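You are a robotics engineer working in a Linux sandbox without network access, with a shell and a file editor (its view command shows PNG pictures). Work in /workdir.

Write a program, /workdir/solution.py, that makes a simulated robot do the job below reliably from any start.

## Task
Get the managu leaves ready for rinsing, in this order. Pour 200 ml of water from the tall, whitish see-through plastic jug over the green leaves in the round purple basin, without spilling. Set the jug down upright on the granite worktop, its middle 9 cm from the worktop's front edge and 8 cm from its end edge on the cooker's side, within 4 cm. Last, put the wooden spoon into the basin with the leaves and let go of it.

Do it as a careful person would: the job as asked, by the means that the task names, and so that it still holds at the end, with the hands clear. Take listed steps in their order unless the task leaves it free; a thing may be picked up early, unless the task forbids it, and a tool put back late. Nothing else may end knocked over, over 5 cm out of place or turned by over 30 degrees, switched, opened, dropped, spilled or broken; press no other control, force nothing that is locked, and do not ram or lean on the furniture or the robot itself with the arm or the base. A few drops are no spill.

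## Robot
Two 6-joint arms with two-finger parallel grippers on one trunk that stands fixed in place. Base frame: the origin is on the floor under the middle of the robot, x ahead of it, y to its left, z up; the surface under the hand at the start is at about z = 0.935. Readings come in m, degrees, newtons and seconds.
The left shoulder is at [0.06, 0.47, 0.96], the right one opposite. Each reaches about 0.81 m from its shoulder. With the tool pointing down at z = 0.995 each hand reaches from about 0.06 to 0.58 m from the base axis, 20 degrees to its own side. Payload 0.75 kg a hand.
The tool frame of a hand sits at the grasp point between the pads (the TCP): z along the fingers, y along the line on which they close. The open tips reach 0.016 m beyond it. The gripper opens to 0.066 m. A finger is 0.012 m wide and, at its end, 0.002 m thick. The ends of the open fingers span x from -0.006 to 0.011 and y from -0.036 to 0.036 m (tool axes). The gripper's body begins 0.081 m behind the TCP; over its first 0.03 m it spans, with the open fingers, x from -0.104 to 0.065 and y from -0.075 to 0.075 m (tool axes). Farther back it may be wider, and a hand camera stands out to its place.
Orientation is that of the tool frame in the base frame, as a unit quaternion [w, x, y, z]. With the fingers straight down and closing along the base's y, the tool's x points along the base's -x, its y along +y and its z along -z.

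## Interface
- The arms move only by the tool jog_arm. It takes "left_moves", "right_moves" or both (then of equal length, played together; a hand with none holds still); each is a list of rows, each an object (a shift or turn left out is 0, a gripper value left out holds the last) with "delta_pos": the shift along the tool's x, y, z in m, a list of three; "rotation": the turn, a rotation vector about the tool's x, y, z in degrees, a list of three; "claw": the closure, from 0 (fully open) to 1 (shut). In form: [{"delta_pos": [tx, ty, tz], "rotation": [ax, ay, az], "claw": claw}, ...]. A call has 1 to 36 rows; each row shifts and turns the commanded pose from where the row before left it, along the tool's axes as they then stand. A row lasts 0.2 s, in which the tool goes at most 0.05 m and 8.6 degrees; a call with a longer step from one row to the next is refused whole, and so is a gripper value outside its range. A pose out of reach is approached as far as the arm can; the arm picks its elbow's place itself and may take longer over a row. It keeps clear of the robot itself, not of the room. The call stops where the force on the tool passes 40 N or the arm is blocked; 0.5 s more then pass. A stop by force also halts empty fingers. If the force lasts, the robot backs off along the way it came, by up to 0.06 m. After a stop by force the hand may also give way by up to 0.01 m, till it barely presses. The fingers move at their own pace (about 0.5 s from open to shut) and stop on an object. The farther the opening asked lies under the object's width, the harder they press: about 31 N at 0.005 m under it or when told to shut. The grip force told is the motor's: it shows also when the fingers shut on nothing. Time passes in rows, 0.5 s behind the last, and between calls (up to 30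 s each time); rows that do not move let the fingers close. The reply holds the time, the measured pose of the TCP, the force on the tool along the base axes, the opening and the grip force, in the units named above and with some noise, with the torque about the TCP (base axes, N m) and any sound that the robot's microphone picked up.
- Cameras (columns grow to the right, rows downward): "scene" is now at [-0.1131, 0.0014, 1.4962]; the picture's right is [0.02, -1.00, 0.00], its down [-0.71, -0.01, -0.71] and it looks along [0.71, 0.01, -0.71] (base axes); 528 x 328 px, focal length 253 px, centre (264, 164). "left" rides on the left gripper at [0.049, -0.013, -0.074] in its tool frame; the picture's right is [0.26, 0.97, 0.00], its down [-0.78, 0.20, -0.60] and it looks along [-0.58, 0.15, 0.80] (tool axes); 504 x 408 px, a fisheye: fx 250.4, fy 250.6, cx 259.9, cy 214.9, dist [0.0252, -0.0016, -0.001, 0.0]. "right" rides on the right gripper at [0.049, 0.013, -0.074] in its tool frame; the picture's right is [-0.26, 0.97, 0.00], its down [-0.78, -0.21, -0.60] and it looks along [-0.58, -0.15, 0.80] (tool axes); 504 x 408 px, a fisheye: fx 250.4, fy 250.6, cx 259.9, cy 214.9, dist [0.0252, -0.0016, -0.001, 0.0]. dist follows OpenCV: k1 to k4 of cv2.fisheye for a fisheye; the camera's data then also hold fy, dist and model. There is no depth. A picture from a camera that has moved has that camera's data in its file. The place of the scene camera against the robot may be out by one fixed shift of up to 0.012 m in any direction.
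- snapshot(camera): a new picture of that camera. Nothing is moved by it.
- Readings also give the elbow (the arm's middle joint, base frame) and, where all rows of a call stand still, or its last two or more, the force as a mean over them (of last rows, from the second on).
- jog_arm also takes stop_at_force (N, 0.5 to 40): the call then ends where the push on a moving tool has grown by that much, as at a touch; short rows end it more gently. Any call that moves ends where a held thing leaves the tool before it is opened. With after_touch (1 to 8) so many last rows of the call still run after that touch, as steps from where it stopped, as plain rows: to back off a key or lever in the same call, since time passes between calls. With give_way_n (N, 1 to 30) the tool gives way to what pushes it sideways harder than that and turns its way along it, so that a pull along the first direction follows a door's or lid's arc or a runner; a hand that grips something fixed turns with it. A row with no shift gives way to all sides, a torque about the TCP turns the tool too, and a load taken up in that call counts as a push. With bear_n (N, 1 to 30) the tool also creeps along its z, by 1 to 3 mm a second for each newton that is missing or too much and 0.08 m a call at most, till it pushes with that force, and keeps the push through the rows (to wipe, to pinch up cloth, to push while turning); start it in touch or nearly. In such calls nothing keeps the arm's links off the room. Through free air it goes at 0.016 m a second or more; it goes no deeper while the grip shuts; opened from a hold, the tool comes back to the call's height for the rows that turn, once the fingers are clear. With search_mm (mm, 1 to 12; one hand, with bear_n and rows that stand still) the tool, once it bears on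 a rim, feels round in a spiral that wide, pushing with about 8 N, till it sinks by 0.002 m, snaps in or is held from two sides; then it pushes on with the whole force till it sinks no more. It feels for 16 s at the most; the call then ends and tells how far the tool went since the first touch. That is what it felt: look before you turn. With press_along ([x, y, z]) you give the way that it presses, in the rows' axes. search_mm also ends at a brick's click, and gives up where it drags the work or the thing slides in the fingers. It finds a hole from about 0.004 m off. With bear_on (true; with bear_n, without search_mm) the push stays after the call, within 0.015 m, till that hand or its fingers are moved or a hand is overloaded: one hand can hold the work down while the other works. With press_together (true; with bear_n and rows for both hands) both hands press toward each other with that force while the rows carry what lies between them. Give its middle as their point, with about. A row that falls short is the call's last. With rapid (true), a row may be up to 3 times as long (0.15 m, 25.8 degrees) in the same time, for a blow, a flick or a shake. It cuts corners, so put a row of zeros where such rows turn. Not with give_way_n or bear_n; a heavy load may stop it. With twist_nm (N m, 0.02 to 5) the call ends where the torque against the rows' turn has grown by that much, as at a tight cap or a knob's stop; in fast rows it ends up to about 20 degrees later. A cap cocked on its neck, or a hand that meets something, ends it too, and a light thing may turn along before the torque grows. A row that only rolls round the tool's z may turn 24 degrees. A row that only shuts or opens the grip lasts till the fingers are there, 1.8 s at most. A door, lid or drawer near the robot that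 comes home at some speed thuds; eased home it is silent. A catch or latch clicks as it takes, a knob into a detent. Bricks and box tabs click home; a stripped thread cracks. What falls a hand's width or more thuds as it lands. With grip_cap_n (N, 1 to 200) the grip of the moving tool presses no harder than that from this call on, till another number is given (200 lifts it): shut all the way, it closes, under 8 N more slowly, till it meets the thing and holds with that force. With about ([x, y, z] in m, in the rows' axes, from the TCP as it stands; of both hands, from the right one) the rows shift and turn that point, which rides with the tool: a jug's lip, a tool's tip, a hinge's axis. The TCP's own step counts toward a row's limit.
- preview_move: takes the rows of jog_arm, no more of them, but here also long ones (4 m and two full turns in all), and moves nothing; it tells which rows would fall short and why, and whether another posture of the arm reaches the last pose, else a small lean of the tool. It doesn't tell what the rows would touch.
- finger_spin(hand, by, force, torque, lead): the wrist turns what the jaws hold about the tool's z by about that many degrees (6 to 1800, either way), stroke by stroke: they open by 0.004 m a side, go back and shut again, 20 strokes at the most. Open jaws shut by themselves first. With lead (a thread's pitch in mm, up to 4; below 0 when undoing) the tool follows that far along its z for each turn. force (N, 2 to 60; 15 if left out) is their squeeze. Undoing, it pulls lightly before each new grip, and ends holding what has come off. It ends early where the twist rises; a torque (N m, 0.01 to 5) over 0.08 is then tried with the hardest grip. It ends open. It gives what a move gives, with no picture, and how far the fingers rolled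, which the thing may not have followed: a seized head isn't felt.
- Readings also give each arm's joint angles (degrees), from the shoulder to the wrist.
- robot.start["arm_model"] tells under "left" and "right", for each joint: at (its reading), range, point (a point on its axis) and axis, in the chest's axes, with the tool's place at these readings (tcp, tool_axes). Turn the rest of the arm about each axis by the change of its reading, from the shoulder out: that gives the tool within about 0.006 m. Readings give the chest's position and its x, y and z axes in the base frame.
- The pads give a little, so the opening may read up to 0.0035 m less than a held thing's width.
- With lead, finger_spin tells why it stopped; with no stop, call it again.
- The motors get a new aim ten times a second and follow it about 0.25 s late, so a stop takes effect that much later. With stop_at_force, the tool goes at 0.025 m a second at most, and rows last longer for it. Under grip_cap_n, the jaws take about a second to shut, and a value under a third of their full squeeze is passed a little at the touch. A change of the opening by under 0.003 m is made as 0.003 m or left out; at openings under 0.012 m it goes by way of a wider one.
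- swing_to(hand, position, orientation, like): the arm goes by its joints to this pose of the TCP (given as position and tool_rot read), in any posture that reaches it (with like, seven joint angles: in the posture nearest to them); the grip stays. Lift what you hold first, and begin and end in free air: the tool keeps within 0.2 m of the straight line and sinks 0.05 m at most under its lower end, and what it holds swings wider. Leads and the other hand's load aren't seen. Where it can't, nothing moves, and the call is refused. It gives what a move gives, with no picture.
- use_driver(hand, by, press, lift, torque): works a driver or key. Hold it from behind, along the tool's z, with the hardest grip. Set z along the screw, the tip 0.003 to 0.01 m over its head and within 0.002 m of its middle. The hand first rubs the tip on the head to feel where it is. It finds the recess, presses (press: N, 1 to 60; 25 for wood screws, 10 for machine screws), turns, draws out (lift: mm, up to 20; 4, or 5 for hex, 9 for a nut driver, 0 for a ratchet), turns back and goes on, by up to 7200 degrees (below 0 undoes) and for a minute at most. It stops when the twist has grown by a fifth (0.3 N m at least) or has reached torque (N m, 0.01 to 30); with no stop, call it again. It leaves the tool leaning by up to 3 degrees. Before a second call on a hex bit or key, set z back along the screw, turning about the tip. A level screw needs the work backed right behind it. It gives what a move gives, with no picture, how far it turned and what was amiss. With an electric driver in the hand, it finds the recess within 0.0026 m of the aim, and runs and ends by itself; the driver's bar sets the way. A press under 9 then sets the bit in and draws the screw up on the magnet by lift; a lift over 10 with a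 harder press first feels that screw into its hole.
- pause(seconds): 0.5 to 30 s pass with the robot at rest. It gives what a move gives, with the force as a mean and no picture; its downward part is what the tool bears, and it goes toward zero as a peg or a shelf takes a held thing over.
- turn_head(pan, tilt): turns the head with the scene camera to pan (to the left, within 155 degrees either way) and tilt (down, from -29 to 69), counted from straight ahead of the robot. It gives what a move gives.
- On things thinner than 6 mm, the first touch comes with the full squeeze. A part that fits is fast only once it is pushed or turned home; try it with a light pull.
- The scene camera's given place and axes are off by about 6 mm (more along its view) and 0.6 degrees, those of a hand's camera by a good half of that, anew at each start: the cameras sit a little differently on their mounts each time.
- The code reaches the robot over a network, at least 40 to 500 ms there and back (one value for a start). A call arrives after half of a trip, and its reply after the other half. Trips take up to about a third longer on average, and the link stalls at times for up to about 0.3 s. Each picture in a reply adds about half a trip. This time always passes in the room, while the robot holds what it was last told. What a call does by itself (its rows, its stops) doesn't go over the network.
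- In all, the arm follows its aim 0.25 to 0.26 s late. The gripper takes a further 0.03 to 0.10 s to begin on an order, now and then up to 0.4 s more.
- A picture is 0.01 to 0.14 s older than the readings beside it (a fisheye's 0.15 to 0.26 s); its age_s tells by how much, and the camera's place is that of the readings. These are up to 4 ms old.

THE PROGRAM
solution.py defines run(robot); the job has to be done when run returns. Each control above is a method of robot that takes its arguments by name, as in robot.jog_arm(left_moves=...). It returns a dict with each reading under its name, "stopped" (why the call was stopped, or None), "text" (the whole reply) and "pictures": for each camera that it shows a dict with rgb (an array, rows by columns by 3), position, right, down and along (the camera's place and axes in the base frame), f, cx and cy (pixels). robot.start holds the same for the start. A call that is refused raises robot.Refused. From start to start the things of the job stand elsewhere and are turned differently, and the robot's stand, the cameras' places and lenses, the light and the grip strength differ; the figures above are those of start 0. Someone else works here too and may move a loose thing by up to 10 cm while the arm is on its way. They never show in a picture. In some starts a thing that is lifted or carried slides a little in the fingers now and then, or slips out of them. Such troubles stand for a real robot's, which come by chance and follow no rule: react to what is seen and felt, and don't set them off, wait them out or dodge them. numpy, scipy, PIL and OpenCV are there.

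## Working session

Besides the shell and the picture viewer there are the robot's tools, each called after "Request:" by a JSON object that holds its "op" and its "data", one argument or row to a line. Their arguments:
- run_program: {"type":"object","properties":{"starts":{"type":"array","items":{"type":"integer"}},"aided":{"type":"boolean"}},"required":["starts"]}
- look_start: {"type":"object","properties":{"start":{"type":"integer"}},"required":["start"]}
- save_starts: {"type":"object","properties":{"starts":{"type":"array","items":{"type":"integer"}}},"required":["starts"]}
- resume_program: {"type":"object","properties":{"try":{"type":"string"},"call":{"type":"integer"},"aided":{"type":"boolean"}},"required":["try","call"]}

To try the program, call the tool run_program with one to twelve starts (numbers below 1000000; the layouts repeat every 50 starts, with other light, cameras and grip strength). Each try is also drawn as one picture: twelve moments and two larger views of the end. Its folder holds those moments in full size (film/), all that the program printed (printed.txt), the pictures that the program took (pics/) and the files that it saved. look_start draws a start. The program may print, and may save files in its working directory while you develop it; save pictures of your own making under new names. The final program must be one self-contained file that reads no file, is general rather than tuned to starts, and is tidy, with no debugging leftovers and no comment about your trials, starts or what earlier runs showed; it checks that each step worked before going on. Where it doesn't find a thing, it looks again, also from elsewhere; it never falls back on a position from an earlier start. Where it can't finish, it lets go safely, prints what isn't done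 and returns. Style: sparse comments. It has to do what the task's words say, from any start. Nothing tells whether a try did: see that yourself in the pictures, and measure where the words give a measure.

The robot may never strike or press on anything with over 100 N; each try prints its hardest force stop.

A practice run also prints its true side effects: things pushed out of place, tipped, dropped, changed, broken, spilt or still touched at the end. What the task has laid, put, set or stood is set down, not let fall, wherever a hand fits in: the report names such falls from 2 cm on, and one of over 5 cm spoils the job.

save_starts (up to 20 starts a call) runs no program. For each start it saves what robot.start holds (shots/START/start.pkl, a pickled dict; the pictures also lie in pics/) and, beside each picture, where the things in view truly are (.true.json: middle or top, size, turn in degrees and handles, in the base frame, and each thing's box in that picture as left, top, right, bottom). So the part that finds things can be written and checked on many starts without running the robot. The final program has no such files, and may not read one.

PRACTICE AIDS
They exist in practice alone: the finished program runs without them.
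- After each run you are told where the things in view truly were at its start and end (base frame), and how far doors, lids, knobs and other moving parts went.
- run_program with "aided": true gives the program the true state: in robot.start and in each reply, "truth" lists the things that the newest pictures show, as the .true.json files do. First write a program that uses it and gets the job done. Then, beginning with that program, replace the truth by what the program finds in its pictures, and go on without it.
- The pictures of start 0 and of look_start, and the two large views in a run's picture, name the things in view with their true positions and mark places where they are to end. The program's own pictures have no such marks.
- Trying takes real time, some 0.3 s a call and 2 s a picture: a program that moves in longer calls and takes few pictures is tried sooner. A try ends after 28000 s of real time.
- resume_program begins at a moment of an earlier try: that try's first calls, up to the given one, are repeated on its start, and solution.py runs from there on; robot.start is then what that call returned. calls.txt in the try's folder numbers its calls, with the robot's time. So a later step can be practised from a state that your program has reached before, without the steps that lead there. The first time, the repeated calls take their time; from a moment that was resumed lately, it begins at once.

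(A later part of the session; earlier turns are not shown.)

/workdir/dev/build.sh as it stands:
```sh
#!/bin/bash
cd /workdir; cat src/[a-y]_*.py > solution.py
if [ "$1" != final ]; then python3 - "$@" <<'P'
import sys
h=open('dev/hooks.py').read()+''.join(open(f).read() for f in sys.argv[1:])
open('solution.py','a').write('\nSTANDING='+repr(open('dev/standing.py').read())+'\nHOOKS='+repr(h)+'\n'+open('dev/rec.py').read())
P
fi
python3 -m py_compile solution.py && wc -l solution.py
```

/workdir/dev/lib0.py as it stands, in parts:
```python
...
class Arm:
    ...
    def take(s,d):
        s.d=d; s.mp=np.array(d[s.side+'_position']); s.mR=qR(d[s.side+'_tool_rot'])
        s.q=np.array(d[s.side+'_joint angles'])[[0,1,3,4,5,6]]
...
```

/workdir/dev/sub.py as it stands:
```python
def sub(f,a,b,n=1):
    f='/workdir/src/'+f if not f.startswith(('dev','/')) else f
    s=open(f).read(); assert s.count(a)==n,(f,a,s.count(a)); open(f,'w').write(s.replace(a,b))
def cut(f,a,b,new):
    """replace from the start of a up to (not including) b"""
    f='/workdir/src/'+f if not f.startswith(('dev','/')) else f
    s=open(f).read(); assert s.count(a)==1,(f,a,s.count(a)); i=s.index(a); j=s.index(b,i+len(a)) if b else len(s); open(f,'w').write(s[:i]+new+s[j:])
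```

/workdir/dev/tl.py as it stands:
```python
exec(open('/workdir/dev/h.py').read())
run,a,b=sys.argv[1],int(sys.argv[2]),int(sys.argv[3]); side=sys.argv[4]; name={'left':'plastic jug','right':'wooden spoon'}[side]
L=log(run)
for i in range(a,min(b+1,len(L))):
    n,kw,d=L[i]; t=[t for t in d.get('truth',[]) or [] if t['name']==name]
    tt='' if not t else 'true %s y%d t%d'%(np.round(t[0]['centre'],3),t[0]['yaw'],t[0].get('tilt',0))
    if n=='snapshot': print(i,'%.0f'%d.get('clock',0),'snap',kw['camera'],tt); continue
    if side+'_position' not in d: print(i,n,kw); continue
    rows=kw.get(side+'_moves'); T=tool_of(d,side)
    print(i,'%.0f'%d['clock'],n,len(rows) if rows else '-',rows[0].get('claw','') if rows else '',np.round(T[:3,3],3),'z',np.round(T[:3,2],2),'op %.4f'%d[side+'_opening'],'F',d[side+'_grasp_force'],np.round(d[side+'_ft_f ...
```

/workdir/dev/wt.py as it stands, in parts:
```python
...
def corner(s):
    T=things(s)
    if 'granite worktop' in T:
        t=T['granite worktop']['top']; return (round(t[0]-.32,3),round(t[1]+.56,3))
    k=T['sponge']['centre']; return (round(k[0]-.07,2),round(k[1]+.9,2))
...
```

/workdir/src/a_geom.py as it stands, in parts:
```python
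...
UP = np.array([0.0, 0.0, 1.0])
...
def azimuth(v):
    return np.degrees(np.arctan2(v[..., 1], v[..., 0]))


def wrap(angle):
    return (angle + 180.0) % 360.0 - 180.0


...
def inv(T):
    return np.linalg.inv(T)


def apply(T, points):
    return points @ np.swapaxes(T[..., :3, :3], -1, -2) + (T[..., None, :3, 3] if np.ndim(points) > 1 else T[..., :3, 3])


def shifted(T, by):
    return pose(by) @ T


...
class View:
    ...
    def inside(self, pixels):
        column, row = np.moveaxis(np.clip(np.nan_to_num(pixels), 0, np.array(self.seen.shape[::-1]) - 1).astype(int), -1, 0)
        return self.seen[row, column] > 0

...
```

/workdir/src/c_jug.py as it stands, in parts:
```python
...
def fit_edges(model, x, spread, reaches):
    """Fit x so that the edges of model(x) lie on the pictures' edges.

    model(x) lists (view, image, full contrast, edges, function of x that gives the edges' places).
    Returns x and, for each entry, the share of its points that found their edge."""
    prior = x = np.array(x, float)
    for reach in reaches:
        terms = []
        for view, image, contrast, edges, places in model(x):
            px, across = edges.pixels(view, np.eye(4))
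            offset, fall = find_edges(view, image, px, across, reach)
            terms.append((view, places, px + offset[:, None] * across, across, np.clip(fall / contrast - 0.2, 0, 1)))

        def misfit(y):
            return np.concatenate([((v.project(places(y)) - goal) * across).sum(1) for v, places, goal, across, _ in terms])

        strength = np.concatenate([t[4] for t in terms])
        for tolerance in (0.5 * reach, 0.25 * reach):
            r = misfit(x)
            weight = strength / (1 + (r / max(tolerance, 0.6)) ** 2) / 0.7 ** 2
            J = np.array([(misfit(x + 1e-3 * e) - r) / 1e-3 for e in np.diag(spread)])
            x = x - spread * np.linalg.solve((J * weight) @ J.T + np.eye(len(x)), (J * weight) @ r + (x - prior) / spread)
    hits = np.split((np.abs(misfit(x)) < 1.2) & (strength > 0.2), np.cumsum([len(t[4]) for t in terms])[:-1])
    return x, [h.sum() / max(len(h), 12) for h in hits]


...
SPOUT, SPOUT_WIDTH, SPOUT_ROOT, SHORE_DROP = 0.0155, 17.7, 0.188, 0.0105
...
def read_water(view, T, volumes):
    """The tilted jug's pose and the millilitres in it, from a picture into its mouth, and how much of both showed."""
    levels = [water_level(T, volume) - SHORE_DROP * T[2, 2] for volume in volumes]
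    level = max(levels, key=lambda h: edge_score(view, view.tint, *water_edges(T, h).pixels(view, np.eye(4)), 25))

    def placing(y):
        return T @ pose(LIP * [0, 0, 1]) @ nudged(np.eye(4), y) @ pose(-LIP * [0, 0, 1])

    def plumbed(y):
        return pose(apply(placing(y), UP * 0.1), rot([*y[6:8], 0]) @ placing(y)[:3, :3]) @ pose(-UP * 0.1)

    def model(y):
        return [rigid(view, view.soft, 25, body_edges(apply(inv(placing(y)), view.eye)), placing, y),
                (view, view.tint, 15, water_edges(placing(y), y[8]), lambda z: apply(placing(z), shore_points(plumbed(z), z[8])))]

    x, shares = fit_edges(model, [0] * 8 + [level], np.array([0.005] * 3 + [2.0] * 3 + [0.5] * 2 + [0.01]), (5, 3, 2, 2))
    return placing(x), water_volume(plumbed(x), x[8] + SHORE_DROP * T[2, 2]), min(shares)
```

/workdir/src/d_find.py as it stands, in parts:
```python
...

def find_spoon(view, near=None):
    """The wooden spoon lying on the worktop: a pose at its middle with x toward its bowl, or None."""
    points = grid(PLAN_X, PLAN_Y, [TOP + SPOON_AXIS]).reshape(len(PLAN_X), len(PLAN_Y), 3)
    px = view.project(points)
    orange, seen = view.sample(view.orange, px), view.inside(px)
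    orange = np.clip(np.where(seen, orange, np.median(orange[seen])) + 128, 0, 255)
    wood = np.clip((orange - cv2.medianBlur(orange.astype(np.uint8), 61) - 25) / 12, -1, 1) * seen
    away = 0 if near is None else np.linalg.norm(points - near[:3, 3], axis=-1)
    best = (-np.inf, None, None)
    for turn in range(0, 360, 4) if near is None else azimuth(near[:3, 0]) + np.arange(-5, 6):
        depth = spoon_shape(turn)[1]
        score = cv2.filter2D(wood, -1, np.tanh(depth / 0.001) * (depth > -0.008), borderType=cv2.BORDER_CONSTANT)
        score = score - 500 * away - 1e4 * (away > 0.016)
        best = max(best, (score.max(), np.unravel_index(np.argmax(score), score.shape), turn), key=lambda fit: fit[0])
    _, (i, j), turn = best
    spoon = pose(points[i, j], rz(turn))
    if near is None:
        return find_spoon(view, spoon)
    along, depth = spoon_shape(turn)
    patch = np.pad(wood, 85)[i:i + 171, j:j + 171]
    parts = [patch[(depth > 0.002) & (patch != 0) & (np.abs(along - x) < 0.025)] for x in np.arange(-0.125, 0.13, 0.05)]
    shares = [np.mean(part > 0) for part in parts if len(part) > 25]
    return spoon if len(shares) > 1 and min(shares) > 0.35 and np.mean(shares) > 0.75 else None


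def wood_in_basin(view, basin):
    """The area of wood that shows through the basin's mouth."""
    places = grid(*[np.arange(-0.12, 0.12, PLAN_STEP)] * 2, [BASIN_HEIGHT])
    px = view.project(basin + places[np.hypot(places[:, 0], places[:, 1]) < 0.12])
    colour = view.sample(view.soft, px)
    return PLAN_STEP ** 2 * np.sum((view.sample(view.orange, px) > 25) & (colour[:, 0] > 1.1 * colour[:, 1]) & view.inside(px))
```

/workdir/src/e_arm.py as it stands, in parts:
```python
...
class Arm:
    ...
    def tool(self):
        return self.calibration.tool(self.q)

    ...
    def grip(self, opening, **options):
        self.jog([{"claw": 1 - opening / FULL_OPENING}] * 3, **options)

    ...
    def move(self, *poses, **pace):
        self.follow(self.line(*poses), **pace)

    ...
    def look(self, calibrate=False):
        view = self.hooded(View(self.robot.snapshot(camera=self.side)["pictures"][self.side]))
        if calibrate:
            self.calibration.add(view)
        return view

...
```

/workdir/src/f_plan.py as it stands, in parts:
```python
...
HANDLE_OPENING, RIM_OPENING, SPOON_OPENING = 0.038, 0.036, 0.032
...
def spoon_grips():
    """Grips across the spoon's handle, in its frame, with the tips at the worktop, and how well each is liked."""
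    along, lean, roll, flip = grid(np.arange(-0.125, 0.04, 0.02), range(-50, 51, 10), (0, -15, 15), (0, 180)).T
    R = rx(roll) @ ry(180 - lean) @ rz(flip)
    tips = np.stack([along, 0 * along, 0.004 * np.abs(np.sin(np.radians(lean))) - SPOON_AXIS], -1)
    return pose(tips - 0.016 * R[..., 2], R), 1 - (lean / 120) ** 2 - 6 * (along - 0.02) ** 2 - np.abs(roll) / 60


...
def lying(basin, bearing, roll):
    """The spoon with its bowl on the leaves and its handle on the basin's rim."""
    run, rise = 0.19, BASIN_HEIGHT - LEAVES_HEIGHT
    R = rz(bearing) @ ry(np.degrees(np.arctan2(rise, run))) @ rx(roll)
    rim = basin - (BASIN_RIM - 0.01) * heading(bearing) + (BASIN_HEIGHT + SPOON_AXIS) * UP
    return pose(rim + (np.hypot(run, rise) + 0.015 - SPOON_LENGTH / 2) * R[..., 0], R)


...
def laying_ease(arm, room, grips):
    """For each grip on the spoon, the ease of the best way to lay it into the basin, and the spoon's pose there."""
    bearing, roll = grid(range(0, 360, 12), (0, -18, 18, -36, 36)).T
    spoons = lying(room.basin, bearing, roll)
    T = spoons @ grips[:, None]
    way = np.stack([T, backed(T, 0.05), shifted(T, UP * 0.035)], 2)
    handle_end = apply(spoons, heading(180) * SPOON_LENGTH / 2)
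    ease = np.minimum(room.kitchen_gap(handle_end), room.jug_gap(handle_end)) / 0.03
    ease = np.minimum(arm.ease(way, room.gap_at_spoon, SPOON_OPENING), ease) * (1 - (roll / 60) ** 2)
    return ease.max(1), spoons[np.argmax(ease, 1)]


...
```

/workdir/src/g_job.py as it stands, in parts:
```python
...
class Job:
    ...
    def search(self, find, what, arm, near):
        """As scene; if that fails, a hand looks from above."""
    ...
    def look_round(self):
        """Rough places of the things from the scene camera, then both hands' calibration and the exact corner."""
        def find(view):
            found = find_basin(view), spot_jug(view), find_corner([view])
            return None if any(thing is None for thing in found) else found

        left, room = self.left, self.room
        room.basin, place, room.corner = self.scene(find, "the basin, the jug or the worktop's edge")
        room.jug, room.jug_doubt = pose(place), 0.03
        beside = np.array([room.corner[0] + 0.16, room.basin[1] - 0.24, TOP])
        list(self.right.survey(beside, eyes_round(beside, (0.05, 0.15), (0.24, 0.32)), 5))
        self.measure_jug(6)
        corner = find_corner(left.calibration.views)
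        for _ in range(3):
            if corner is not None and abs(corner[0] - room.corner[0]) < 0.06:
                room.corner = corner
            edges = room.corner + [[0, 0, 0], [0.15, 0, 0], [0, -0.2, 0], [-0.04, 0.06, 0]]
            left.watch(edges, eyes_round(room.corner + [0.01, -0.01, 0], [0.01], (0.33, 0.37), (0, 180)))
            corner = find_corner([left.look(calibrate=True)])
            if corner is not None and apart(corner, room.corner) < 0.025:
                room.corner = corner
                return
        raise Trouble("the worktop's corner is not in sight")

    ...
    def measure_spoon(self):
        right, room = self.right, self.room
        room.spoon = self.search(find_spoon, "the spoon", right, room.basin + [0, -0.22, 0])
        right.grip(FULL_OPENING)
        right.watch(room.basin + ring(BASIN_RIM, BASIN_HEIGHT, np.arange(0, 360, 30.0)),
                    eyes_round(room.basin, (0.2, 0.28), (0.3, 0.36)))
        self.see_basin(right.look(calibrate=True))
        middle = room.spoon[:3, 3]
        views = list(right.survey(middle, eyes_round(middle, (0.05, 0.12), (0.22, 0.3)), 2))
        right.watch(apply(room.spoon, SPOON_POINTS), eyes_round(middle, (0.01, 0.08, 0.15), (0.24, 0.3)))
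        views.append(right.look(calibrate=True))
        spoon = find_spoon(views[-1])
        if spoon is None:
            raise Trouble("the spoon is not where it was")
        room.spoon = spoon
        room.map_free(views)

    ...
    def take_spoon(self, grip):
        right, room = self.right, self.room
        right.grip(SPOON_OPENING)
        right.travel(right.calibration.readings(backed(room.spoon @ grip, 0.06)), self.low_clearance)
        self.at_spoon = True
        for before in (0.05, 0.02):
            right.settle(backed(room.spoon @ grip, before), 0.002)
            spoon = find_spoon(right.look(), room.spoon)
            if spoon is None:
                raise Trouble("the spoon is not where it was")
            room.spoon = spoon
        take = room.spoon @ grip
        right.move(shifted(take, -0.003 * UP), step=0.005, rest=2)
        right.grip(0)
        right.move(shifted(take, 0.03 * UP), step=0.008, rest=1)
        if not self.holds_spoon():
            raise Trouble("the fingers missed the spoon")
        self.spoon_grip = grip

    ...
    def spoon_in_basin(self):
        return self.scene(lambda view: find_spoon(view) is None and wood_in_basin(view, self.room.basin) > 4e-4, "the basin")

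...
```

View /workdir/dev/a.png

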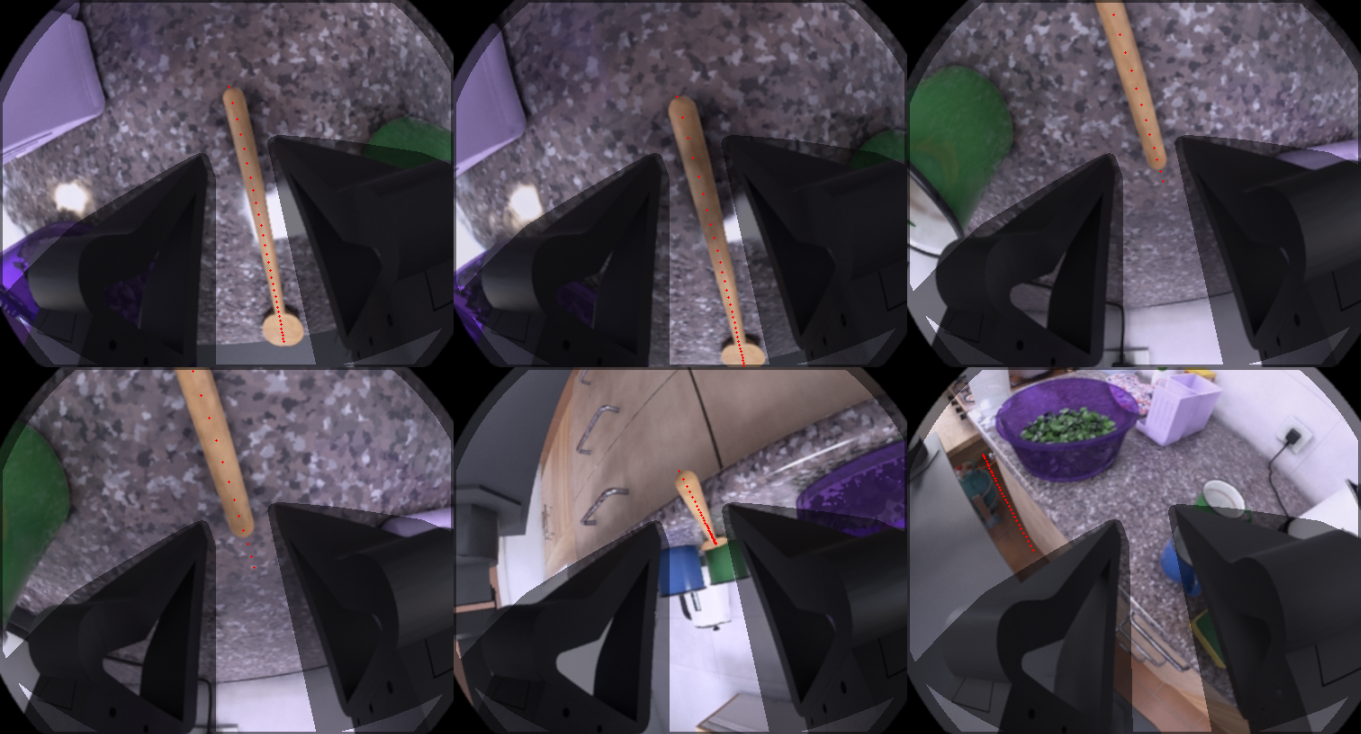

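```bash
cd /workdir; python3 - <<'E'
exec(open('dev/sub.py').read())
# visible share
sub('c_jug.py','''np.clip(fall / contrast - 0.2, 0, 1)))
''','''np.clip(fall / contrast - 0.2, 0, 1)))
            counts.append(max(view.inside(px).sum(), 0.7 * len(px), 12))
''')
sub('c_jug.py','        terms = []\n','        terms, counts = [], []\n')
sub('c_jug.py','[h.sum() / max(len(h), 12) for h in hits]','[h.sum() / count for h, count in zip(hits, counts)]')
sub('c_jug.py','the share of its points that found their edge','the share of its points in sight that found their edge')
sub('c_jug.py','x[8] + SHORE_DROP * T[2, 2]), min(shares)','x[8] + SHORE_DROP * T[2, 2]), min(shares[0] + 0.1, shares[1])')
# spoon
sub('d_find.py','def find_spoon(view, near=None):','def find_spoon(view, corner, near=None):')
cut('d_find.py','    away = 0 if near is None','    best = (-np.inf, None, None)','''    cost = 1e4 * ((points[..., 0] < corner[0] + 0.01) | (points[..., 1] > corner[1]))
    if near is not None:
        away = np.abs(apply(inv(near), points))
        cost = 4000 * away[..., 0] + 500 * away[..., 1] + 1e4 * (away.max(-1) > 0.016)
''')
sub('d_find.py',''', borderType=cv2.BORDER_CONSTANT)
        score = score - 500 * away - 1e4 * (away > 0.016)
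''',''', borderType=cv2.BORDER_CONSTANT) - cost
''')
sub('d_find.py','return find_spoon(view, spoon)','return find_spoon(view, corner, spoon)')
sub('g_job.py','self.search(find_spoon, "the spoon"','self.search(lambda view: find_spoon(view, room.corner), "the spoon"')
sub('g_job.py','spoon = find_spoon(views[-1])','spoon = find_spoon(views[-1], room.corner)')
sub('g_job.py','find_spoon(right.look(), room.spoon)','find_spoon(right.look(), room.corner, room.spoon)')
sub('g_job.py','lambda view: find_spoon(view) is None and wood_in_basin(view, self.room.basin) > 4e-4','lambda view: find_spoon(view, self.room.corner) is None and wood_in_basin(view, self.room.basin) > 4e-4')
sub('f_plan.py','np.arange(-0.125, 0.04, 0.02), range(-50, 51, 10), (0, -15, 15)','np.arange(-0.11, 0.04, 0.02), range(-50, 51, 10), (0, -14, 14)')
sub('f_plan.py','- 6 * (along - 0.02) ** 2','- 12 * (along - 0.02) ** 2')
cut('g_job.py','        right.move(shifted(take, -0.003 * UP), step=0.005, rest=2)','        right.grip(0)','''        for _ in range(3):
            right.move(shifted(take, -0.003 * UP), step=0.005, rest=2)
            if right.tool[2, 3] < take[2, 3] + 0.002 + SPOON_OPENING / 2 * abs(take[2, 1]):
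                break
''')
sub('g_job.py','right.move(shifted(take, 0.03 * UP), step=0.008, rest=1)','right.move(shifted(take, 0.04 * UP), step=0.008, rest=1)')
sub('f_plan.py','''* (1 - (roll / 60) ** 2)
''','''* (1 - (roll / 60) ** 2)
    ease *= 1 - np.abs(wrap(bearing - azimuth(room.spoon[:3, 0]))) / 600
''')
E
dev/build.sh; timeout 500 python3 dev/feas.py 3 1 | sed 's/yaw.*|//' | tr '\n' ';'
```

```text
1735 solution.py
0  spoon 0.02 -30 0  3s;1  spoon -0.11 0 0  6s;2  spoon -0.09 0 0  6s;3  spoon 0.04 -19 0  7s;4  spoon 0.01 0 0  5s;5  spoon 0.02 -30 0  3s;6  spoon -0.12 29 0  2s;7  spoon -0.10 -19 0  5s;8  spoon -0.05 0 14 SHIFT -14 2s;9  spoon 0.01 -10 0  5s;10  spoon 0.03 0 0  5s;11  spoon 0.02 -19 0  3s;12  spoon -0.09 -10 0 SHIFT -14 3s;13  spoon -0.12 50 0  4s;14  spoon 0.01 0 0  6s;15  spoon -0.12 40 0  2s;16  spoon -0.05 0 -14 SHIFT 14 5s;17  spoon 0.00 20 0  6s;18  spoon 0.02 -19 0  3s;19  spoon -0.12 40 0  2s;20  spoon 0.02 -30 0  2s;21  spoon -0.02 29 0  5s;22  spoon 0.03 9 0 SHIFT -14 2s;23  spoon -0.12 29 0  4s;24  spoon -0.02 29 0  4s;25  spoon 0.00 20 0  4s;26  spoon 0.04 -19 0  2s;27  spoon 0.00 29 0  6s;28  spoon 0.02 -19 0  4s;29  spoon 0.04 -30 0  2s;30  spoon -0.09 -10 0  6s;31  spoon 0.01 -10 0  4s;32  spoon -0.12 40 0  2s;33  spoon 0.01 0 -14  5s;34  spoon 0.04 -19 0  4s;35  spoon 0.01 0 -14 SHIFT 0 2s;36  spoon 0.04 -30 0  3s;37  spoon -0.00 40 0  4s;38  spoon 0.04 -19 0  3s;39  spoon 0.00 -39 0  2s;
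```

```bash
cd /workdir; python3 - <<'E'
exec(open('dev/sub.py').read())
sub('f_plan.py','run, rise = 0.19,','run, rise = 0.21,')
E
dev/build.sh
```

```text
1735 solution.py
```

Request:
{"op": "run_program", "data": {
  "starts": [2,8,12,16,30,35],
  "aided": true
}}

```text
start 2: the program ran to its end; ended at 875 s after 371 calls; force stops 0; side effects: none; picture: runs/018_start2/film.png
truly, at the start (base frame, m): plastic jug middle [0.389, 0.277, 1.041], turned -11.0 degrees; purple basin middle [0.424, -0.047, 0.993], turned -82.0 degrees; wooden spoon middle [0.45, -0.25, 0.943], turned 180.0 degrees; sponge middle [0.36, -0.52, 0.951]; enamel mug middle [0.4, -0.4, 0.975], turned -140.0 degrees; cereal bowl middle [0.41, -0.66, 0.969], turned -180.0 degrees; enamel mug middle [0.53, -0.38, 0.975], turned -60.0 degrees; kettle switch middle [0.583, -0.647, 0.973], turned to 0.0 degrees (shut 0.0, open 14.0); kettle lid middle [0.681, -0.595, 1.15], turned to -0.0 degrees (shut 0.0, open 82.0); kettle middle [0.68, -0.623, 1.049], turned -90.0 degrees
truly, at the end (base frame, m): plastic jug middle [0.381, 0.313, 1.041], turned -71.0 degrees; purple basin middle [0.424, -0.047, 0.993], turned -82.0 degrees; wooden spoon middle [0.445, -0.031, 1.019], turned -144.0 degrees; small plastic cup middle [0.646, -0.11, 0.986], turned 180.0 degrees; cutlery caddy middle [0.71, -0.118, 1.007], turned -180.0 degrees; enamel mug middle [0.53, -0.381, 0.975], turned -59.0 degrees; enamel mug middle [0.4, -0.401, 0.975], turned -140.0 degrees; oven mitt middle [0.725, 0.057, 0.954]; tea packet middle [0.857, -0.062, 1.01], turned -180.0 degrees; fruit print beaker middle [0.848, 0.053, 1.013], turned -174.0 degrees
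truly, parts that move: kettle switch turns from 0 (shut) to 14 (open) degrees: 0 at the start, 0 to 0 on the way, 0 at the end; kettle lid turns from 0 (shut) to 82 (open) degrees: -0 at the start, -0 to -0 on the way, -0 at the end; top counter drawer slides from 0 (shut) to 400 (open) mm: 0 at the start, 0 to 0 on the way, 0 at the end
w share 0.61 V 359
[137 273] read_water low share 0.60 V 344
[139 277] read_water low share 0.67 V 357
[139 277] read_water low share 0.63 V 305
[139 277] read_water low share 0.66 V 354
[139 277] read_water low share 0.60 V 307
[139 277] read_water low share 0.63 V 352
[139 277] read_water low share 0.66 V 367
[139 277] read_water low share 0.60 V 366
Setback: the water in the jug cannot be seen.
[142 286] tip_back full None poured 0 65.5:401 65.9:373 68.1:365
[163 324] read_water low share 0.61 V 346
[163 324] read_water low share 0.63 V 344
[163 324] read_water low share 0.61 V 336
[163 324] read_water low share 0.61 V 337
[163 324] read_water low share 0.61 V 329
[163 324] read_water low share 0.64 V 350
[163 324] read_water low share 0.61 V 362
[165 327] read_water low share 0.60 V 340
[165 327] read_water low share 0.59 V 331
[165 327] read_water low share 0.60 V 340
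[165 327] read_water low share 0.60 V 341
[165 327] read_water low share 0.61 V 358
[165 327] read_water low share 0.61 V 345
[165 327] read_water low share 0.61 V 345
[167 331] read_water low share 0.60 V 338
[167 331] read_water low share 0.60 V 331
[167 331] read_water low share 0.60 V 332
[167 331] read_water low share 0.60 V 359
[167 331] read_water low share 0.61 V 358
[167 331] read_water low share 0.63 V 356
[167 331] read_water low share 0.59 V 347
Setback: the water in the jug cannot be seen.
[170 340] tip_back full 360 poured 0 62.3:376 66.5:362 68.7:356 68.6:348
[207 424] tip_back full 360 poured 198 63.9:380 66.6:373 68.9:366 68.4:363 71.4:371 72.5:343 73.3:318 74.9:274 76.7:220 78.4:177 78.3:162
[230 477] find_jug (0.3890 0.2943 0.9360 y-70.5 t0.1) need0 true(0.386 0.297 0.935 y-71 t0) water 162
[245 519] plan_spoon [ 0.342 -0.227 -0.912 -0.015] None
Setback: the fingers missed the spoon.
[276 597] plan_spoon [-0.174 -0.238 -0.956  0.033] None
[288 633] STOPPED stopped in row 8 (right hand): the held thing left the tool; the commanded pose is now the measured one
Setback: the right hand was stopped: stopped in row 8 (right hand): the held thing left the tool; the commanded pose is now the measured one.
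[304 678] plan_spoon [ 0.174 -0.238 -0.956 -0.033] None
Setback: the spoon is not where it was.
[324 744] plan_spoon [-0.174  0.    -0.985  0.013] None
[358 832] plan_spoon None None
Setback: the spoon is out of reach.
[371 874] plan_spoon None None
Setback: the spoon is out of reach.
Not done: put the spoon into the basin. About 198 ml were poured.
[371 874] end cpu 169.331

start 8: the program ran to its end; ended at 398 s after 199 calls; force stops 0; side effects: none; picture: runs/018_start8/film.png
truly, at the start (base frame, m): plastic jug middle [0.559, 0.302, 1.041], turned 81.0 degrees; purple basin middle [0.524, 0.047, 0.993], turned -180.0 degrees; granite worktop top [0.66, -0.18, 0.935], turned -180.0 degrees; wooden spoon middle [0.464, -0.269, 0.943], turned 179.0 degrees; sponge middle [0.41, -0.52, 0.951]; enamel mug middle [0.45, -0.4, 0.975], turned -140.0 degrees; cereal bowl middle [0.46, -0.66, 0.969], turned -180.0 degrees; enamel mug middle [0.58, -0.38, 0.975], turned -60.0 degrees; kettle switch middle [0.633, -0.647, 0.973], turned to 0.0 degrees (shut 0.0, open 14.0); kettle lid middle [0.731, -0.595, 1.15], turned to -0.0 degrees (shut 0.0, open 82.0)
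truly, at the end (base frame, m): plastic jug middle [0.43, 0.314, 1.041], turned -81.0 degrees; purple basin middle [0.522, 0.044, 0.993], turned -180.0 degrees; granite worktop top [0.66, -0.18, 0.935], turned -180.0 degrees; wooden spoon middle [0.537, 0.066, 1.018], turned -121.0 degrees; sponge middle [0.41, -0.52, 0.951]; enamel mug middle [0.45, -0.4, 0.975], turned -140.0 degrees; cereal bowl middle [0.46, -0.66, 0.969], turned -180.0 degrees; enamel mug middle [0.58, -0.38, 0.975], turned -60.0 degrees; kettle switch middle [0.633, -0.647, 0.973], turned to 0.0 degrees (shut 0.0, open 14.0)
truly, parts that move: kettle switch turns from 0 (shut) to 14 (open) degrees: 0 at the start, 0 to 0 on the way, 0 at the end; kettle lid turns from 0 (shut) to 82 (open) degrees: -0 at the start, -0 to -0 on the way, -0 at the end; top counter drawer slides from 0 (shut) to 400 (open) mm: 0 at the start, 0 to 0 on the way, 0 at the end
[24 50] find_jug (0.5963 0.2338 0.9344 y103.0 t0.3) need3 true(0.562 0.318 0.935 y81 t0) water None
[31 71] find_jug (0.5600 0.3194 0.9396 y81.0 t0.1) need0 true(0.562 0.318 0.935 y81 t0) water 320
[34 78] look_round corner [0.34 0.39] L [ 1. -1.  2.] R [ 0. -0.  0.  0.]
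[36 78] plan_turn 0.60 (0.4300 0.3100 0.9600 y-49.0 t0.0)
[69 140] find_jug (0.4360 0.3134 0.9386 y-48.2 t0.2) need0 true(0.438 0.314 0.935 y-48 t0) water 321
[139 268] tip_back full 310 poured 207 65.5:309 68.2:312 70.2:311 70.8:307 73.0:309 74.5:276 76.2:243 77.5:195 79.2:142 80.4:114 80.5:103
[157 305] NOTE left hand out of reach, approached as far as the arm can row 12 (row 12: the arm can't take that pose from this posture; short by 0.029 m and 4.0 degrees)
[160 309] find_jug (0.4306 0.2971 0.9387 y-81.6 t0.1) need0 true(0.433 0.298 0.935 y-81 t0) water None
[175 344] plan_spoon [-0.766  0.    -0.643 -0.018] None
[199 397] wood_in_basin 41.7 cm2
Done: about 207 ml poured, the jug at its place, the spoon in the basin.
[199 397] end cpu 46.271

start 12: the program ran to its end; ended at 369 s after 198 calls; force stops 1, the hardest at 41 N; side effects: none; picture: runs/018_start12/film.png
truly, at the start (base frame, m): plastic jug middle [0.383, 0.349, 1.041], turned -89.0 degrees; purple basin middle [0.474, 0.097, 0.993], turned -180.0 degrees; granite worktop top [0.61, -0.13, 0.935], turned -180.0 degrees; wooden spoon middle [0.442, -0.152, 0.943], turned 167.0 degrees; sponge middle [0.36, -0.47, 0.951]; enamel mug middle [0.4, -0.35, 0.975], turned -140.0 degrees; cereal bowl middle [0.41, -0.61, 0.969], turned -180.0 degrees; enamel mug middle [0.53, -0.33, 0.975], turned -60.0 degrees; kettle switch middle [0.583, -0.597, 0.973], turned to 0.0 degrees (shut 0.0, open 14.0); kettle lid middle [0.681, -0.545, 1.15], turned to -0.0 degrees (shut 0.0, open 82.0); kettle middle [0.68, -0.573, 1.049], turned -90.0 degrees; kettle base middle [0.68, -0.542, 0.946], turned -90.0 degrees
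truly, at the end (base frame, m): plastic jug middle [0.379, 0.373, 1.041], turned -69.0 degrees; purple basin middle [0.474, 0.097, 0.993], turned 180.0 degrees; granite worktop top [0.61, -0.13, 0.935], turned -180.0 degrees; wooden spoon middle [0.441, 0.062, 1.023], turned 48.0 degrees; sponge middle [0.36, -0.47, 0.951]; enamel mug middle [0.4, -0.35, 0.975], turned -140.0 degrees; cereal bowl middle [0.41, -0.61, 0.969], turned -180.0 degrees; enamel mug middle [0.53, -0.33, 0.975], turned -60.0 degrees; kettle switch middle [0.583, -0.597, 0.973], turned to 0.0 degrees (shut 0.0, open 14.0); kettle lid middle [0.681, -0.545, 1.15], turned to -0.0 degrees (shut 0.0, open 82.0); kettle middle [0.68, -0.573, 1.049], turned -90.0 degrees; kettle base middle [0.68, -0.542, 0.946], turned -90.0 degrees
truly, parts that move: kettle switch turns from 0 (shut) to 14 (open) degrees: 0 at the start, 0 to 0 on the way, 0 at the end; kettle lid turns from 0 (shut) to 82 (open) degrees: -0 at the start, -0 to -0 on the way, -0 at the end; top counter drawer slides from 0 (shut) to 400 (open) mm: 0 at the start, 0 to 0 on the way, 0 at the end
[24 46] find_jug (0.3830 0.3306 0.9332 y-89.5 t0.4) need0 true(0.383 0.332 0.935 y-89 t0) water 399
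[28 52] find_jug (0.3826 0.3313 0.9326 y-89.4 t0.4) need0 true(0.383 0.332 0.935 y-89 t0) water 401
[31 57] look_round corner [0.29 0.44] L [ 0. -1. -3.] R [-0.  1. -1.  2.]
[102 173] tip_back full 385 poured 204 67.2:388 67.7:378 68.2:388 68.8:384 71.0:375 71.8:360 73.8:305 74.4:272 77.3:211 77.1:193 76.9:189 77.2:181
[123 209] find_jug (0.3837 0.3571 0.9360 y-69.9 t0.1) need0 true(0.385 0.358 0.935 y-69 t0) water None
[138 242] plan_spoon [-0.174  0.    -0.985 -0.087] (0.4300 -0.1480 0.9410 y-30.0 t0.0)
[176 323] plan_spoon [ 0.766  0.    -0.643 -0.042] None
[187 345] STOPPED stopped in row 1 (right hand): the force on the tool passed its limit at 41 N (the readings are from after the stop); the commanded pose is now the measured one
[198 369] wood_in_basin 36.7 cm2
Done: about 204 ml poured, the jug at its place, the spoon in the basin.
[198 369] end cpu 51.706

start 16: the program ran to its end; ended at 454 s after 236 calls; force stops 0; side effects: none; picture: runs/018_start16/film.png
truly, at the start (base frame, m): plastic jug middle [0.513, 0.275, 1.041], turned -120.0 degrees; purple basin middle [0.435, -0.025, 0.993], turned 172.0 degrees; wooden spoon middle [0.508, -0.212, 0.943], turned 180.0 degrees; sponge middle [0.36, -0.52, 0.951]; enamel mug middle [0.4, -0.4, 0.975], turned -140.0 degrees; cereal bowl middle [0.41, -0.66, 0.969], turned -180.0 degrees; enamel mug middle [0.53, -0.38, 0.975], turned -60.0 degrees; kettle switch middle [0.583, -0.647, 0.973], turned to 0.0 degrees (shut 0.0, open 14.0); kettle lid middle [0.681, -0.595, 1.15], turned to -0.0 degrees (shut 0.0, open 82.0); kettle middle [0.68, -0.623, 1.049], turned -90.0 degrees
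truly, at the end (base frame, m): plastic jug middle [0.386, 0.317, 1.041], turned -66.0 degrees; purple basin middle [0.435, -0.025, 0.993], turned 172.0 degrees; wooden spoon middle [0.436, -0.303, 0.943], turned 0.0 degrees; sponge middle [0.36, -0.52, 0.951]; enamel mug middle [0.398, -0.405, 0.975], turned -138.0 degrees; cereal bowl middle [0.41, -0.66, 0.969], turned -180.0 degrees; enamel mug middle [0.53, -0.38, 0.975], turned -60.0 degrees; kettle lid middle [0.681, -0.595, 1.15], turned to -0.0 degrees (shut 0.0, open 82.0); kettle middle [0.68, -0.623, 1.049], turned -90.0 degrees
truly, parts that move: kettle switch turns from 0 (shut) to 14 (open) degrees: 0 at the start, 0 to 0 on the way, 0 at the end; kettle lid turns from 0 (shut) to 82 (open) degrees: -0 at the start, -0 to -0 on the way, -0 at the end; top counter drawer slides from 0 (shut) to 400 (open) mm: 0 at the start, 0 to 0 on the way, 0 at the end; wall cupboard light button slides from 0 (shut) to 2 (open) mm: -0 at the start, -0 to -0 on the way, -0 at the end
[24 48] find_jug (0.5057 0.2604 0.9368 y-119.9 t0.0) need0 true(0.505 0.261 0.935 y-120 t0) water 346
[27 54] look_round corner [0.296 0.388] L [-2.  2.  1.] R [ 0. -1. -1.  1.]
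[53 89] plan_carry 1.00 top 0.08 roll 9
[82 139] read_water low share 0.62 V 303
[82 139] read_water low share 0.62 V 303
[82 139] read_water low share 0.61 V 303
[82 139] read_water low share 0.64 V 319
[82 139] read_water low share 0.63 V 302
[82 139] read_water low share 0.62 V 297
[82 139] read_water low share 0.59 V 325
[84 141] read_water low share 0.63 V 298
[100 176] tip_back full 331 poured 208 66.0:336 69.1:331 69.4:327 69.6:329 72.4:314 73.8:294 76.1:254 76.7:218 78.2:172 79.8:141 80.5:123
[108 191] see_held not seen (0.3888 0.2944 0.9515 y-80.0 t1.1)
Setback: the jug does not show in the hand.
[110 195] tip_back full 331 poured 208 
[131 227] find_jug (0.3948 0.2997 0.9374 y-66.1 t0.1) need0 true(0.393 0.302 0.935 y-66 t0) water 145
[135 234] find_jug (0.3957 0.2995 0.9362 y-65.6 t0.2) need0 true(0.393 0.302 0.935 y-66 t0) water 149
[139 240] find_jug (0.3955 0.2994 0.9360 y-65.2 t0.1) need0 true(0.393 0.302 0.935 y-66 t0) water 149
[143 246] find_jug (0.3955 0.2991 0.9359 y-65.3 t0.2) need0 true(0.393 0.302 0.935 y-66 t0) water 153
[147 253] find_jug (0.3952 0.2994 0.9360 y-65.4 t0.2) need0 true(0.393 0.302 0.935 y-66 t0) water 150
[151 264] find_jug (0.3954 0.2995 0.9359 y-65.4 t0.2) need0 true(0.393 0.302 0.935 y-66 t0) water 149
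Setback: the jug does not stand in sight.
[159 280] find_jug (0.3953 0.2997 0.9354 y-65.8 t0.1) need0 true(0.393 0.302 0.935 y-66 t0) water 147
[163 286] find_jug (0.3951 0.2996 0.9354 y-65.7 t0.0) need0 true(0.393 0.302 0.935 y-66 t0) water 149
[178 321] plan_spoon [ 0.    -0.242 -0.97  -0.05 ] (0.4360 -0.2600 0.9410 y0.0 t0.0)
[210 399] plan_spoon [-0.174  0.    -0.985 -0.007] None
Setback: there is no free way for the right hand.
Setback: there is no free way for the right hand.
Setback: there is no free way for the right hand.
Setback: there is no free way for the right hand.
Setback: there is no free way for the right hand.
Not done: put the spoon into the basin. About 208 ml were poured.
[236 454] end cpu 75.213

start 30: the program ran to its end; ended at 605 s after 287 calls; force stops 2, the hardest at 40 N; side effects: none; picture: runs/018_start30/film.png
truly, at the start (base frame, m): plastic jug middle [0.5, 0.255, 1.041], turned -81.0 degrees; purple basin middle [0.509, -0.1, 0.993], turned -86.0 degrees; wooden spoon middle [0.536, -0.308, 0.943], turned -176.0 degrees; enamel mug middle [0.45, -0.45, 0.975], turned -140.0 degrees; sponge middle [0.41, -0.57, 0.951]; enamel mug middle [0.58, -0.43, 0.975], turned -60.0 degrees; cereal bowl middle [0.46, -0.71, 0.969], turned -180.0 degrees; kettle switch middle [0.633, -0.697, 0.973], turned to 0.0 degrees (shut 0.0, open 14.0)
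truly, at the end (base frame, m): plastic jug middle [0.433, 0.265, 1.041], turned -80.0 degrees; purple basin middle [0.509, -0.1, 0.993], turned -86.0 degrees; wooden spoon middle [0.534, -0.077, 1.021], turned -131.0 degrees; enamel mug middle [0.448, -0.449, 0.975], turned -144.0 degrees; sponge middle [0.41, -0.57, 0.951]; cereal bowl middle [0.46, -0.71, 0.969], turned -180.0 degrees; enamel mug middle [0.589, -0.425, 0.975], turned -63.0 degrees
truly, parts that move: kettle switch turns from 0 (shut) to 14 (open) degrees: 0 at the start, 0 to 0 on the way, 0 at the end; top counter drawer slides from 0 (shut) to 400 (open) mm: 0 at the start, 0 to 0 on the way, 0 at the end; kettle lid turns from 0 (shut) to 82 (open) degrees: -0 at the start, -0 to -0 on the way, -0 at the end; front right ring knob turns from 0 (shut) to 160 (open) degrees: 0 at the start, 0 to 0 on the way, 0 at the end
[24 50] find_jug (0.5010 0.2381 0.9402 y-81.7 t0.2) need0 true(0.503 0.239 0.935 y-81 t0) water 380
[27 56] look_round corner [0.342 0.338] L [ 1. -1.  1.] R [ 0. -1. -3. -0.]
[96 172] tip_back full 374 poured 210 62.3:382 65.7:368 67.5:370 68.4:374 70.4:389 71.3:371 73.0:328 74.6:271 76.3:227 77.8:188 78.4:163
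[119 220] find_jug (0.4353 0.2473 0.9376 y-80.1 t0.1) need0 true(0.436 0.249 0.935 y-80 t0) water None
[134 258] plan_spoon [-0.5   -0.21  -0.84   0.038] (0.4820 -0.3400 0.9410 y180.0 t0.0)
[143 280] STOPPED stopped in row 4 (right hand): the force on the tool passed its limit at 40 N (the readings are from after the stop); the commanded pose is now the measured one
Setback: the right hand was stopped: stopped in row 4 (right hand): the force on the tool passed its limit at 40 N (the readings are from after the stop); the commanded pose is now the measured one.
[159 312] plan_spoon [-0.174 -0.238 -0.956  0.033] None
[168 337] STOPPED stopped in row 8 (right hand): the force on the tool passed its limit at 40 N (the readings are from after the stop); the commanded pose is now the measured one
Setback: the right hand was stopped: stopped in row 8 (right hand): the force on the tool passed its limit at 40 N (the readings are from after the stop); the commanded pose is now the measured one.
[184 369] plan_spoon [ 0.    -0.242 -0.97  -0.01 ] None
[199 400] STOPPED stopped in row 7 (right hand): the held thing left the tool; the commanded pose is now the measured one
Setback: the right hand was stopped: stopped in row 7 (right hand): the held thing left the tool; the commanded pose is now the measured one.
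[204 409] wood_in_basin 0.0 cm2
[226 462] plan_spoon [-0.174 -0.238 -0.956  0.013] None
[237 493] STOPPED stopped in row 7 (right hand): the held thing left the tool; the commanded pose is now the measured one
Setback: the right hand was stopped: stopped in row 7 (right hand): the held thing left the tool; the commanded pose is now the measured one.
[242 501] wood_in_basin 0.0 cm2
[263 551] plan_spoon [-0.342 -0.227 -0.912  0.015] None
[287 605] wood_in_basin 37.9 cm2
Done: about 210 ml poured, the jug at its place, the spoon in the basin.
[287 605] end cpu 136.940

start 35: the program ran to its end; ended at 485 s after 231 calls; force stops 0; side effects: purple basin was pushed out of place; picture: runs/018_start35/film.png
truly, at the start (base frame, m): plastic jug middle [0.451, 0.379, 1.041], turned -171.0 degrees; purple basin middle [0.474, 0.097, 0.993], turned -180.0 degrees; granite worktop top [0.61, -0.13, 0.935], turned -180.0 degrees; wooden spoon middle [0.441, -0.146, 0.943], turned 155.0 degrees; sponge middle [0.36, -0.47, 0.951]; enamel mug middle [0.4, -0.35, 0.975], turned -140.0 degrees; cereal bowl middle [0.41, -0.61, 0.969], turned -180.0 degrees; enamel mug middle [0.53, -0.33, 0.975], turned -60.0 degrees; kettle switch middle [0.583, -0.597, 0.973], turned to 0.0 degrees (shut 0.0, open 14.0); kettle lid middle [0.681, -0.545, 1.15], turned to -0.0 degrees (shut 0.0, open 82.0); kettle middle [0.68, -0.573, 1.049], turned -90.0 degrees; kettle base middle [0.68, -0.542, 0.946], turned -90.0 degrees
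truly, at the end (base frame, m): plastic jug middle [0.383, 0.373, 1.041], turned -80.0 degrees; purple basin middle [0.491, 0.028, 0.993], turned 178.0 degrees; granite worktop top [0.61, -0.13, 0.935], turned -180.0 degrees; wooden spoon middle [0.528, 0.022, 1.016], turned -151.0 degrees; small plastic cup middle [0.646, -0.061, 0.986], turned -180.0 degrees; cutlery caddy middle [0.711, -0.069, 1.007], turned -180.0 degrees; enamel mug middle [0.53, -0.33, 0.975], turned -60.0 degrees; enamel mug middle [0.4, -0.35, 0.975], turned -140.0 degrees; oven mitt middle [0.725, 0.107, 0.954]; tea packet middle [0.857, -0.012, 1.01], turned -180.0 degrees; fruit print beaker middle [0.848, 0.103, 1.013], turned -174.0 degrees
truly, parts that move: kettle switch turns from 0 (shut) to 14 (open) degrees: 0 at the start, 0 to 0 on the way, 0 at the end; kettle lid turns from 0 (shut) to 82 (open) degrees: -0 at the start, -0 to -0 on the way, -0 at the end; top counter drawer slides from 0 (shut) to 400 (open) mm: 0 at the start, 0 to 0 on the way, 0 at the end
[24 47] find_jug (0.4356 0.3769 0.9372 y-171.0 t0.2) need0 true(0.435 0.376 0.935 y-171 t0) water 322
[27 52] look_round corner [0.296 0.442] L [-2.  2. -2.] R [ 1. -2.  1.  2.]
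[57 94] plan_carry 1.00 top 0.06 roll 6
[98 172] read_water low share 0.38 V 162
[101 177] read_water low share 0.29 V 127
[102 182] tip_back full 313 poured 207 65.3:316 68.9:314 70.0:313 71.0:308 72.9:302 73.8:293 74.7:271 77.2:208 78.5:170 80.1:126 80.6:106
[124 220] find_jug (0.3889 0.3568 0.9361 y-79.6 t0.3) need0 true(0.386 0.357 0.935 y-80 t0) water 116
[128 227] find_jug (0.3886 0.3569 0.9364 y-79.5 t0.3) need0 true(0.386 0.357 0.935 y-80 t0) water 120
[143 264] plan_spoon [-0.766  0.    -0.643 -0.018] None
[178 338] plan_spoon None None
Setback: the spoon is out of reach.
[191 371] plan_spoon None None
Setback: the spoon is out of reach.
[204 403] plan_spoon None None
Setback: the spoon is out of reach.
[218 443] plan_spoon None None
Setback: the spoon is out of reach.
[231 485] plan_spoon None None
Setback: the spoon is out of reach.
Not done: put the spoon into the basin. About 207 ml were poured.
[231 485] end cpu 119.996
```

```bash
cd /workdir; python3 - <<'E'
exec(open('dev/sub.py').read())
sub('dev/tl.py',"side=sys.argv[4]; name={'left':'plastic jug','right':'wooden spoon'}[side]","side=sys.argv[4]; name=sys.argv[5] if len(sys.argv)>5 else {'left':'plastic jug','right':'wooden spoon'}[side]")
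sub('dev/tl.py',"d.get('stopped') or ''","(d.get('stopped') or '')[:60]")
E
python3 dev/tl.py 018_start35 128 166 right "purple basin" | cut -c1-200;  python3 dev/tl.py 018_start35 152 166 right | cut -c1-200 | grep -o "^[0-9]* \|true.*" | tr '\n' ' '
```

```text
128 0 snap left true [0.474 0.097 0.993] y-180 t0
129 0 snap right true [0.474 0.097 0.993] y-180 t0
130 234 jog_arm -  [ 0.451 -0.017  1.29 ] z [-0.05  1.   -0.06] op 0.0660 F 0.0 [-10.  -7.  -5.]   true [0.474 0.097 0.993] y-180 t0
131 239 jog_arm 21  [ 0.307 -0.468  1.156] z [-0.01  0.02 -1.  ] op 0.0660 F 0.1 [10.  1.  7.]   true [0.474 0.097 0.993] y-180 t0
132 0 snap scene true [0.474 0.097 0.993] y-180 t0
133 0 snap scene true [0.474 0.097 0.993] y-180 t0
134 246 jog_arm 3 0.0 [ 0.305 -0.469  1.156] z [-0.02  0.02 -1.  ] op 0.0660 F 0.1 [8. 0. 4.]   true [0.474 0.097 0.993] y-180 t0
135 252 jog_arm 25  [ 0.446 -0.17   1.229] z [ 0.15  0.85 -0.51] op 0.0660 F 0.1 [ 0. -1.  4.]   true [0.474 0.097 0.993] y-180 t0
136 0 snap right true [0.474 0.097 0.993] y-180 t0
137 0 snap scene true [0.474 0.097 0.993] y-180 t0
138 257 jog_arm 15  [ 0.415 -0.146  1.162] z [-0.02  0.32 -0.95] op 0.0660 F 0.1 [-16. -12. -14.]   true [0.474 0.097 0.993] y-180 t0
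139 0 snap right true [0.474 0.097 0.993] y-180 t0
140 260 jog_arm 10  [ 0.364 -0.153  1.089] z [ 0.35 -0.05 -0.94] op 0.0660 F 0.0 [11. 15.  7.]   true [0.474 0.097 0.993] y-180 t0
141 0 snap right true [0.474 0.097 0.993] y-180 t0
142 264 jog_arm 8  [ 0.332 -0.12   1.166] z [ 0.26  0.26 -0.93] op 0.0660 F 0.0 [ 1.  1. -7.]   true [0.474 0.097 0.993] y-180 t0
143 0 snap right true [0.474 0.097 0.993] y-180 t0
144 271 jog_arm 3 0.5151515151515151 [ 0.332 -0.121  1.169] z [ 0.26  0.27 -0.93] op 0.0320 F 0.0 [-1. -0. -8.]   true [0.474 0.097 0.993] y-180 t0
145 274 jog_arm 11  [ 0.409 -0.137  0.996] z [ 0.67 -0.3  -0.68] op 0.0320 F 0.2 [0. 1. 6.]   true [0.474 0.097 0.993] y-180 t0
146 276 jog_arm 5  [ 0.415 -0.135  0.974] z [ 0.67 -0.31 -0.67] op 0.0320 F 0.0 [-0.  3.  6.]   true [0.474 0.097 0.993] y-180 t0
147 276 jog_arm 1  [ 0.416 -0.136  0.973] z [ 0.67 -0.31 -0.67] op 0.0320 F 0.1 [1. 4. 4.]   true [0.474 0.097 0.993] y-180 t0
148 277 jog_arm 1  [ 0.417 -0.138  0.972] z [ 0.67 -0.31 -0.67] op 0.0320 F 0.1 [ 0. -0.  0.]   true [0.474 0.097 0.993] y-180 t0
149 0 snap right true [0.474 0.097 0.993] y-180 t0
150 280 jog_arm 7  [ 0.449 -0.156  0.961] z [ 0.67 -0.31 -0.68] op 0.0320 F 0.1 [-1. -0.  4.]   true [0.474 0.097 0.993] y-180 t0
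151 281 jog_arm 1  [ 0.45  -0.156  0.955] z [ 0.67 -0.31 -0.67] op 0.0320 F 0.0 [1. 2. 6.]   true [0.474 0.097 0.993] y-180 t0
152 0 snap right true [0.474 0.097 0.993] y-180 t0
153 284 jog_arm 11  [ 0.466 -0.158  0.947] z [ 0.69 -0.29 -0.67] op 0.0333 F 2.3 [-15.  -2.  14.]   true [0.474 0.097 0.993] y-180 t0
154 286 jog_arm 7  [ 0.472 -0.16   0.947] z [ 0.69 -0.29 -0.67] op 0.0323 F 0.7 [-22.  -3.  16.]   true [0.474 0.097 0.993] y-180 t0
155 288 jog_arm 7  [ 0.474 -0.161  0.947] z [ 0.68 -0.29 -0.67] op 0.0320 F 0.1 [-20.   4.  22.]   true [0.474 0.097 0.993] y-180 t0
156 290 jog_arm 3 1.0 [ 0.482 -0.171  0.947] z [ 0.68 -0.31 -0.66] op 0.0107 F 23.4 [-14.  -1.  20.]   true [0.474 0.097 0.993] y-180 t0
157 292 jog_arm 8  [ 0.48  -0.178  0.952] z [ 0.63 -0.35 -0.7 ] op 0.0107 F 22.7 [-7. -8. -4.]   true [0.474 0.097 0.993] y-180 t0
158 0 snap scene true [0.474 0.097 0.993] y-180 t0
159 297 jog_arm 19  [0.491 0.023 1.223] z [ 0.78  0.54 -0.3 ] op 0.0107 F 23.3 [-12. -17. -10.]   true [0.474 0.097 0.993] y-180 t0
160 301 jog_arm 18  [0.512 0.131 1.087] z [ 0.63  0.71 -0.32] op 0.0107 F 22.6 [-5. -7.  2.]   true [0.473 0.096 0.993] y-180 t0
161 303 jog_arm 5  [0.515 0.132 1.063] z [ 0.63  0.71 -0.33] op 0.0107 F 23.3 [2. 7. 6.]   true [0.472 0.094 0.993] y180 t0
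162 0 snap scene true [0.472 0.094 0.993] y180 t0
163 306 jog_arm 10  [0.515 0.131 1.044] z [ 0.63  0.71 -0.32] op 0.0107 F 22.4 [11. 20.  9.]   true [0.47  0.092 0.993] y180 t0
164 308 jog_arm 3 0.6060606060606061 [0.515 0.131 1.045] z [ 0.63  0.71 -0.31] op 0.0257 F 0.1 [2. 3. 3.]   true [0.47  0.092 0.993] y180 t0
165 310 jog_arm 8  [0.488 0.096 1.027] z [ 0.62  0.69 -0.37] op 0.0257 F 0.1 [10. 21. -2.]   true [0.47  0.092 0.993] y180 t0
166 316 jog_arm 23  [ 0.303 -0.479  1.159] z [ 0.01  0.05 -1.  ] op 0.0257 F 0.1 [12.  1.  7.]   true [0.491 0.028 0.993] y178 t0
152  true [ 0.441 -0.146  0.943] y155 t0 153  true [ 0.441 -0.146  0.943] y155 t0 154  true [ 0.441 -0.146  0.943] y155 t0 155  true [ 0.441 -0.146  0.943] y155 t0 156  true [ 0.449 -0.151  0.943] y155 t3 157  true [ 0.448 -0.158  0.948] y153 t1 158  true [ 0.448 -0.158  0.948] y153 t1 159  true [0.459 0.016 1.198] y-160 t31 160  true [0.488 0.11  1.059] y-132 t22 161  true [0.49  0.111 1.035] y-132 t21 162  true [0.49  0.111 1.035] y-132 t21 163  true [0.491 0.111 1.014] y-132 t24 164  true [0.49  0.111 1.017] y-132 t23 165  true [0.491 0.11  1.016] y-133 t23 166  true [0.529 0.021 1.017] y-150 t25 
```

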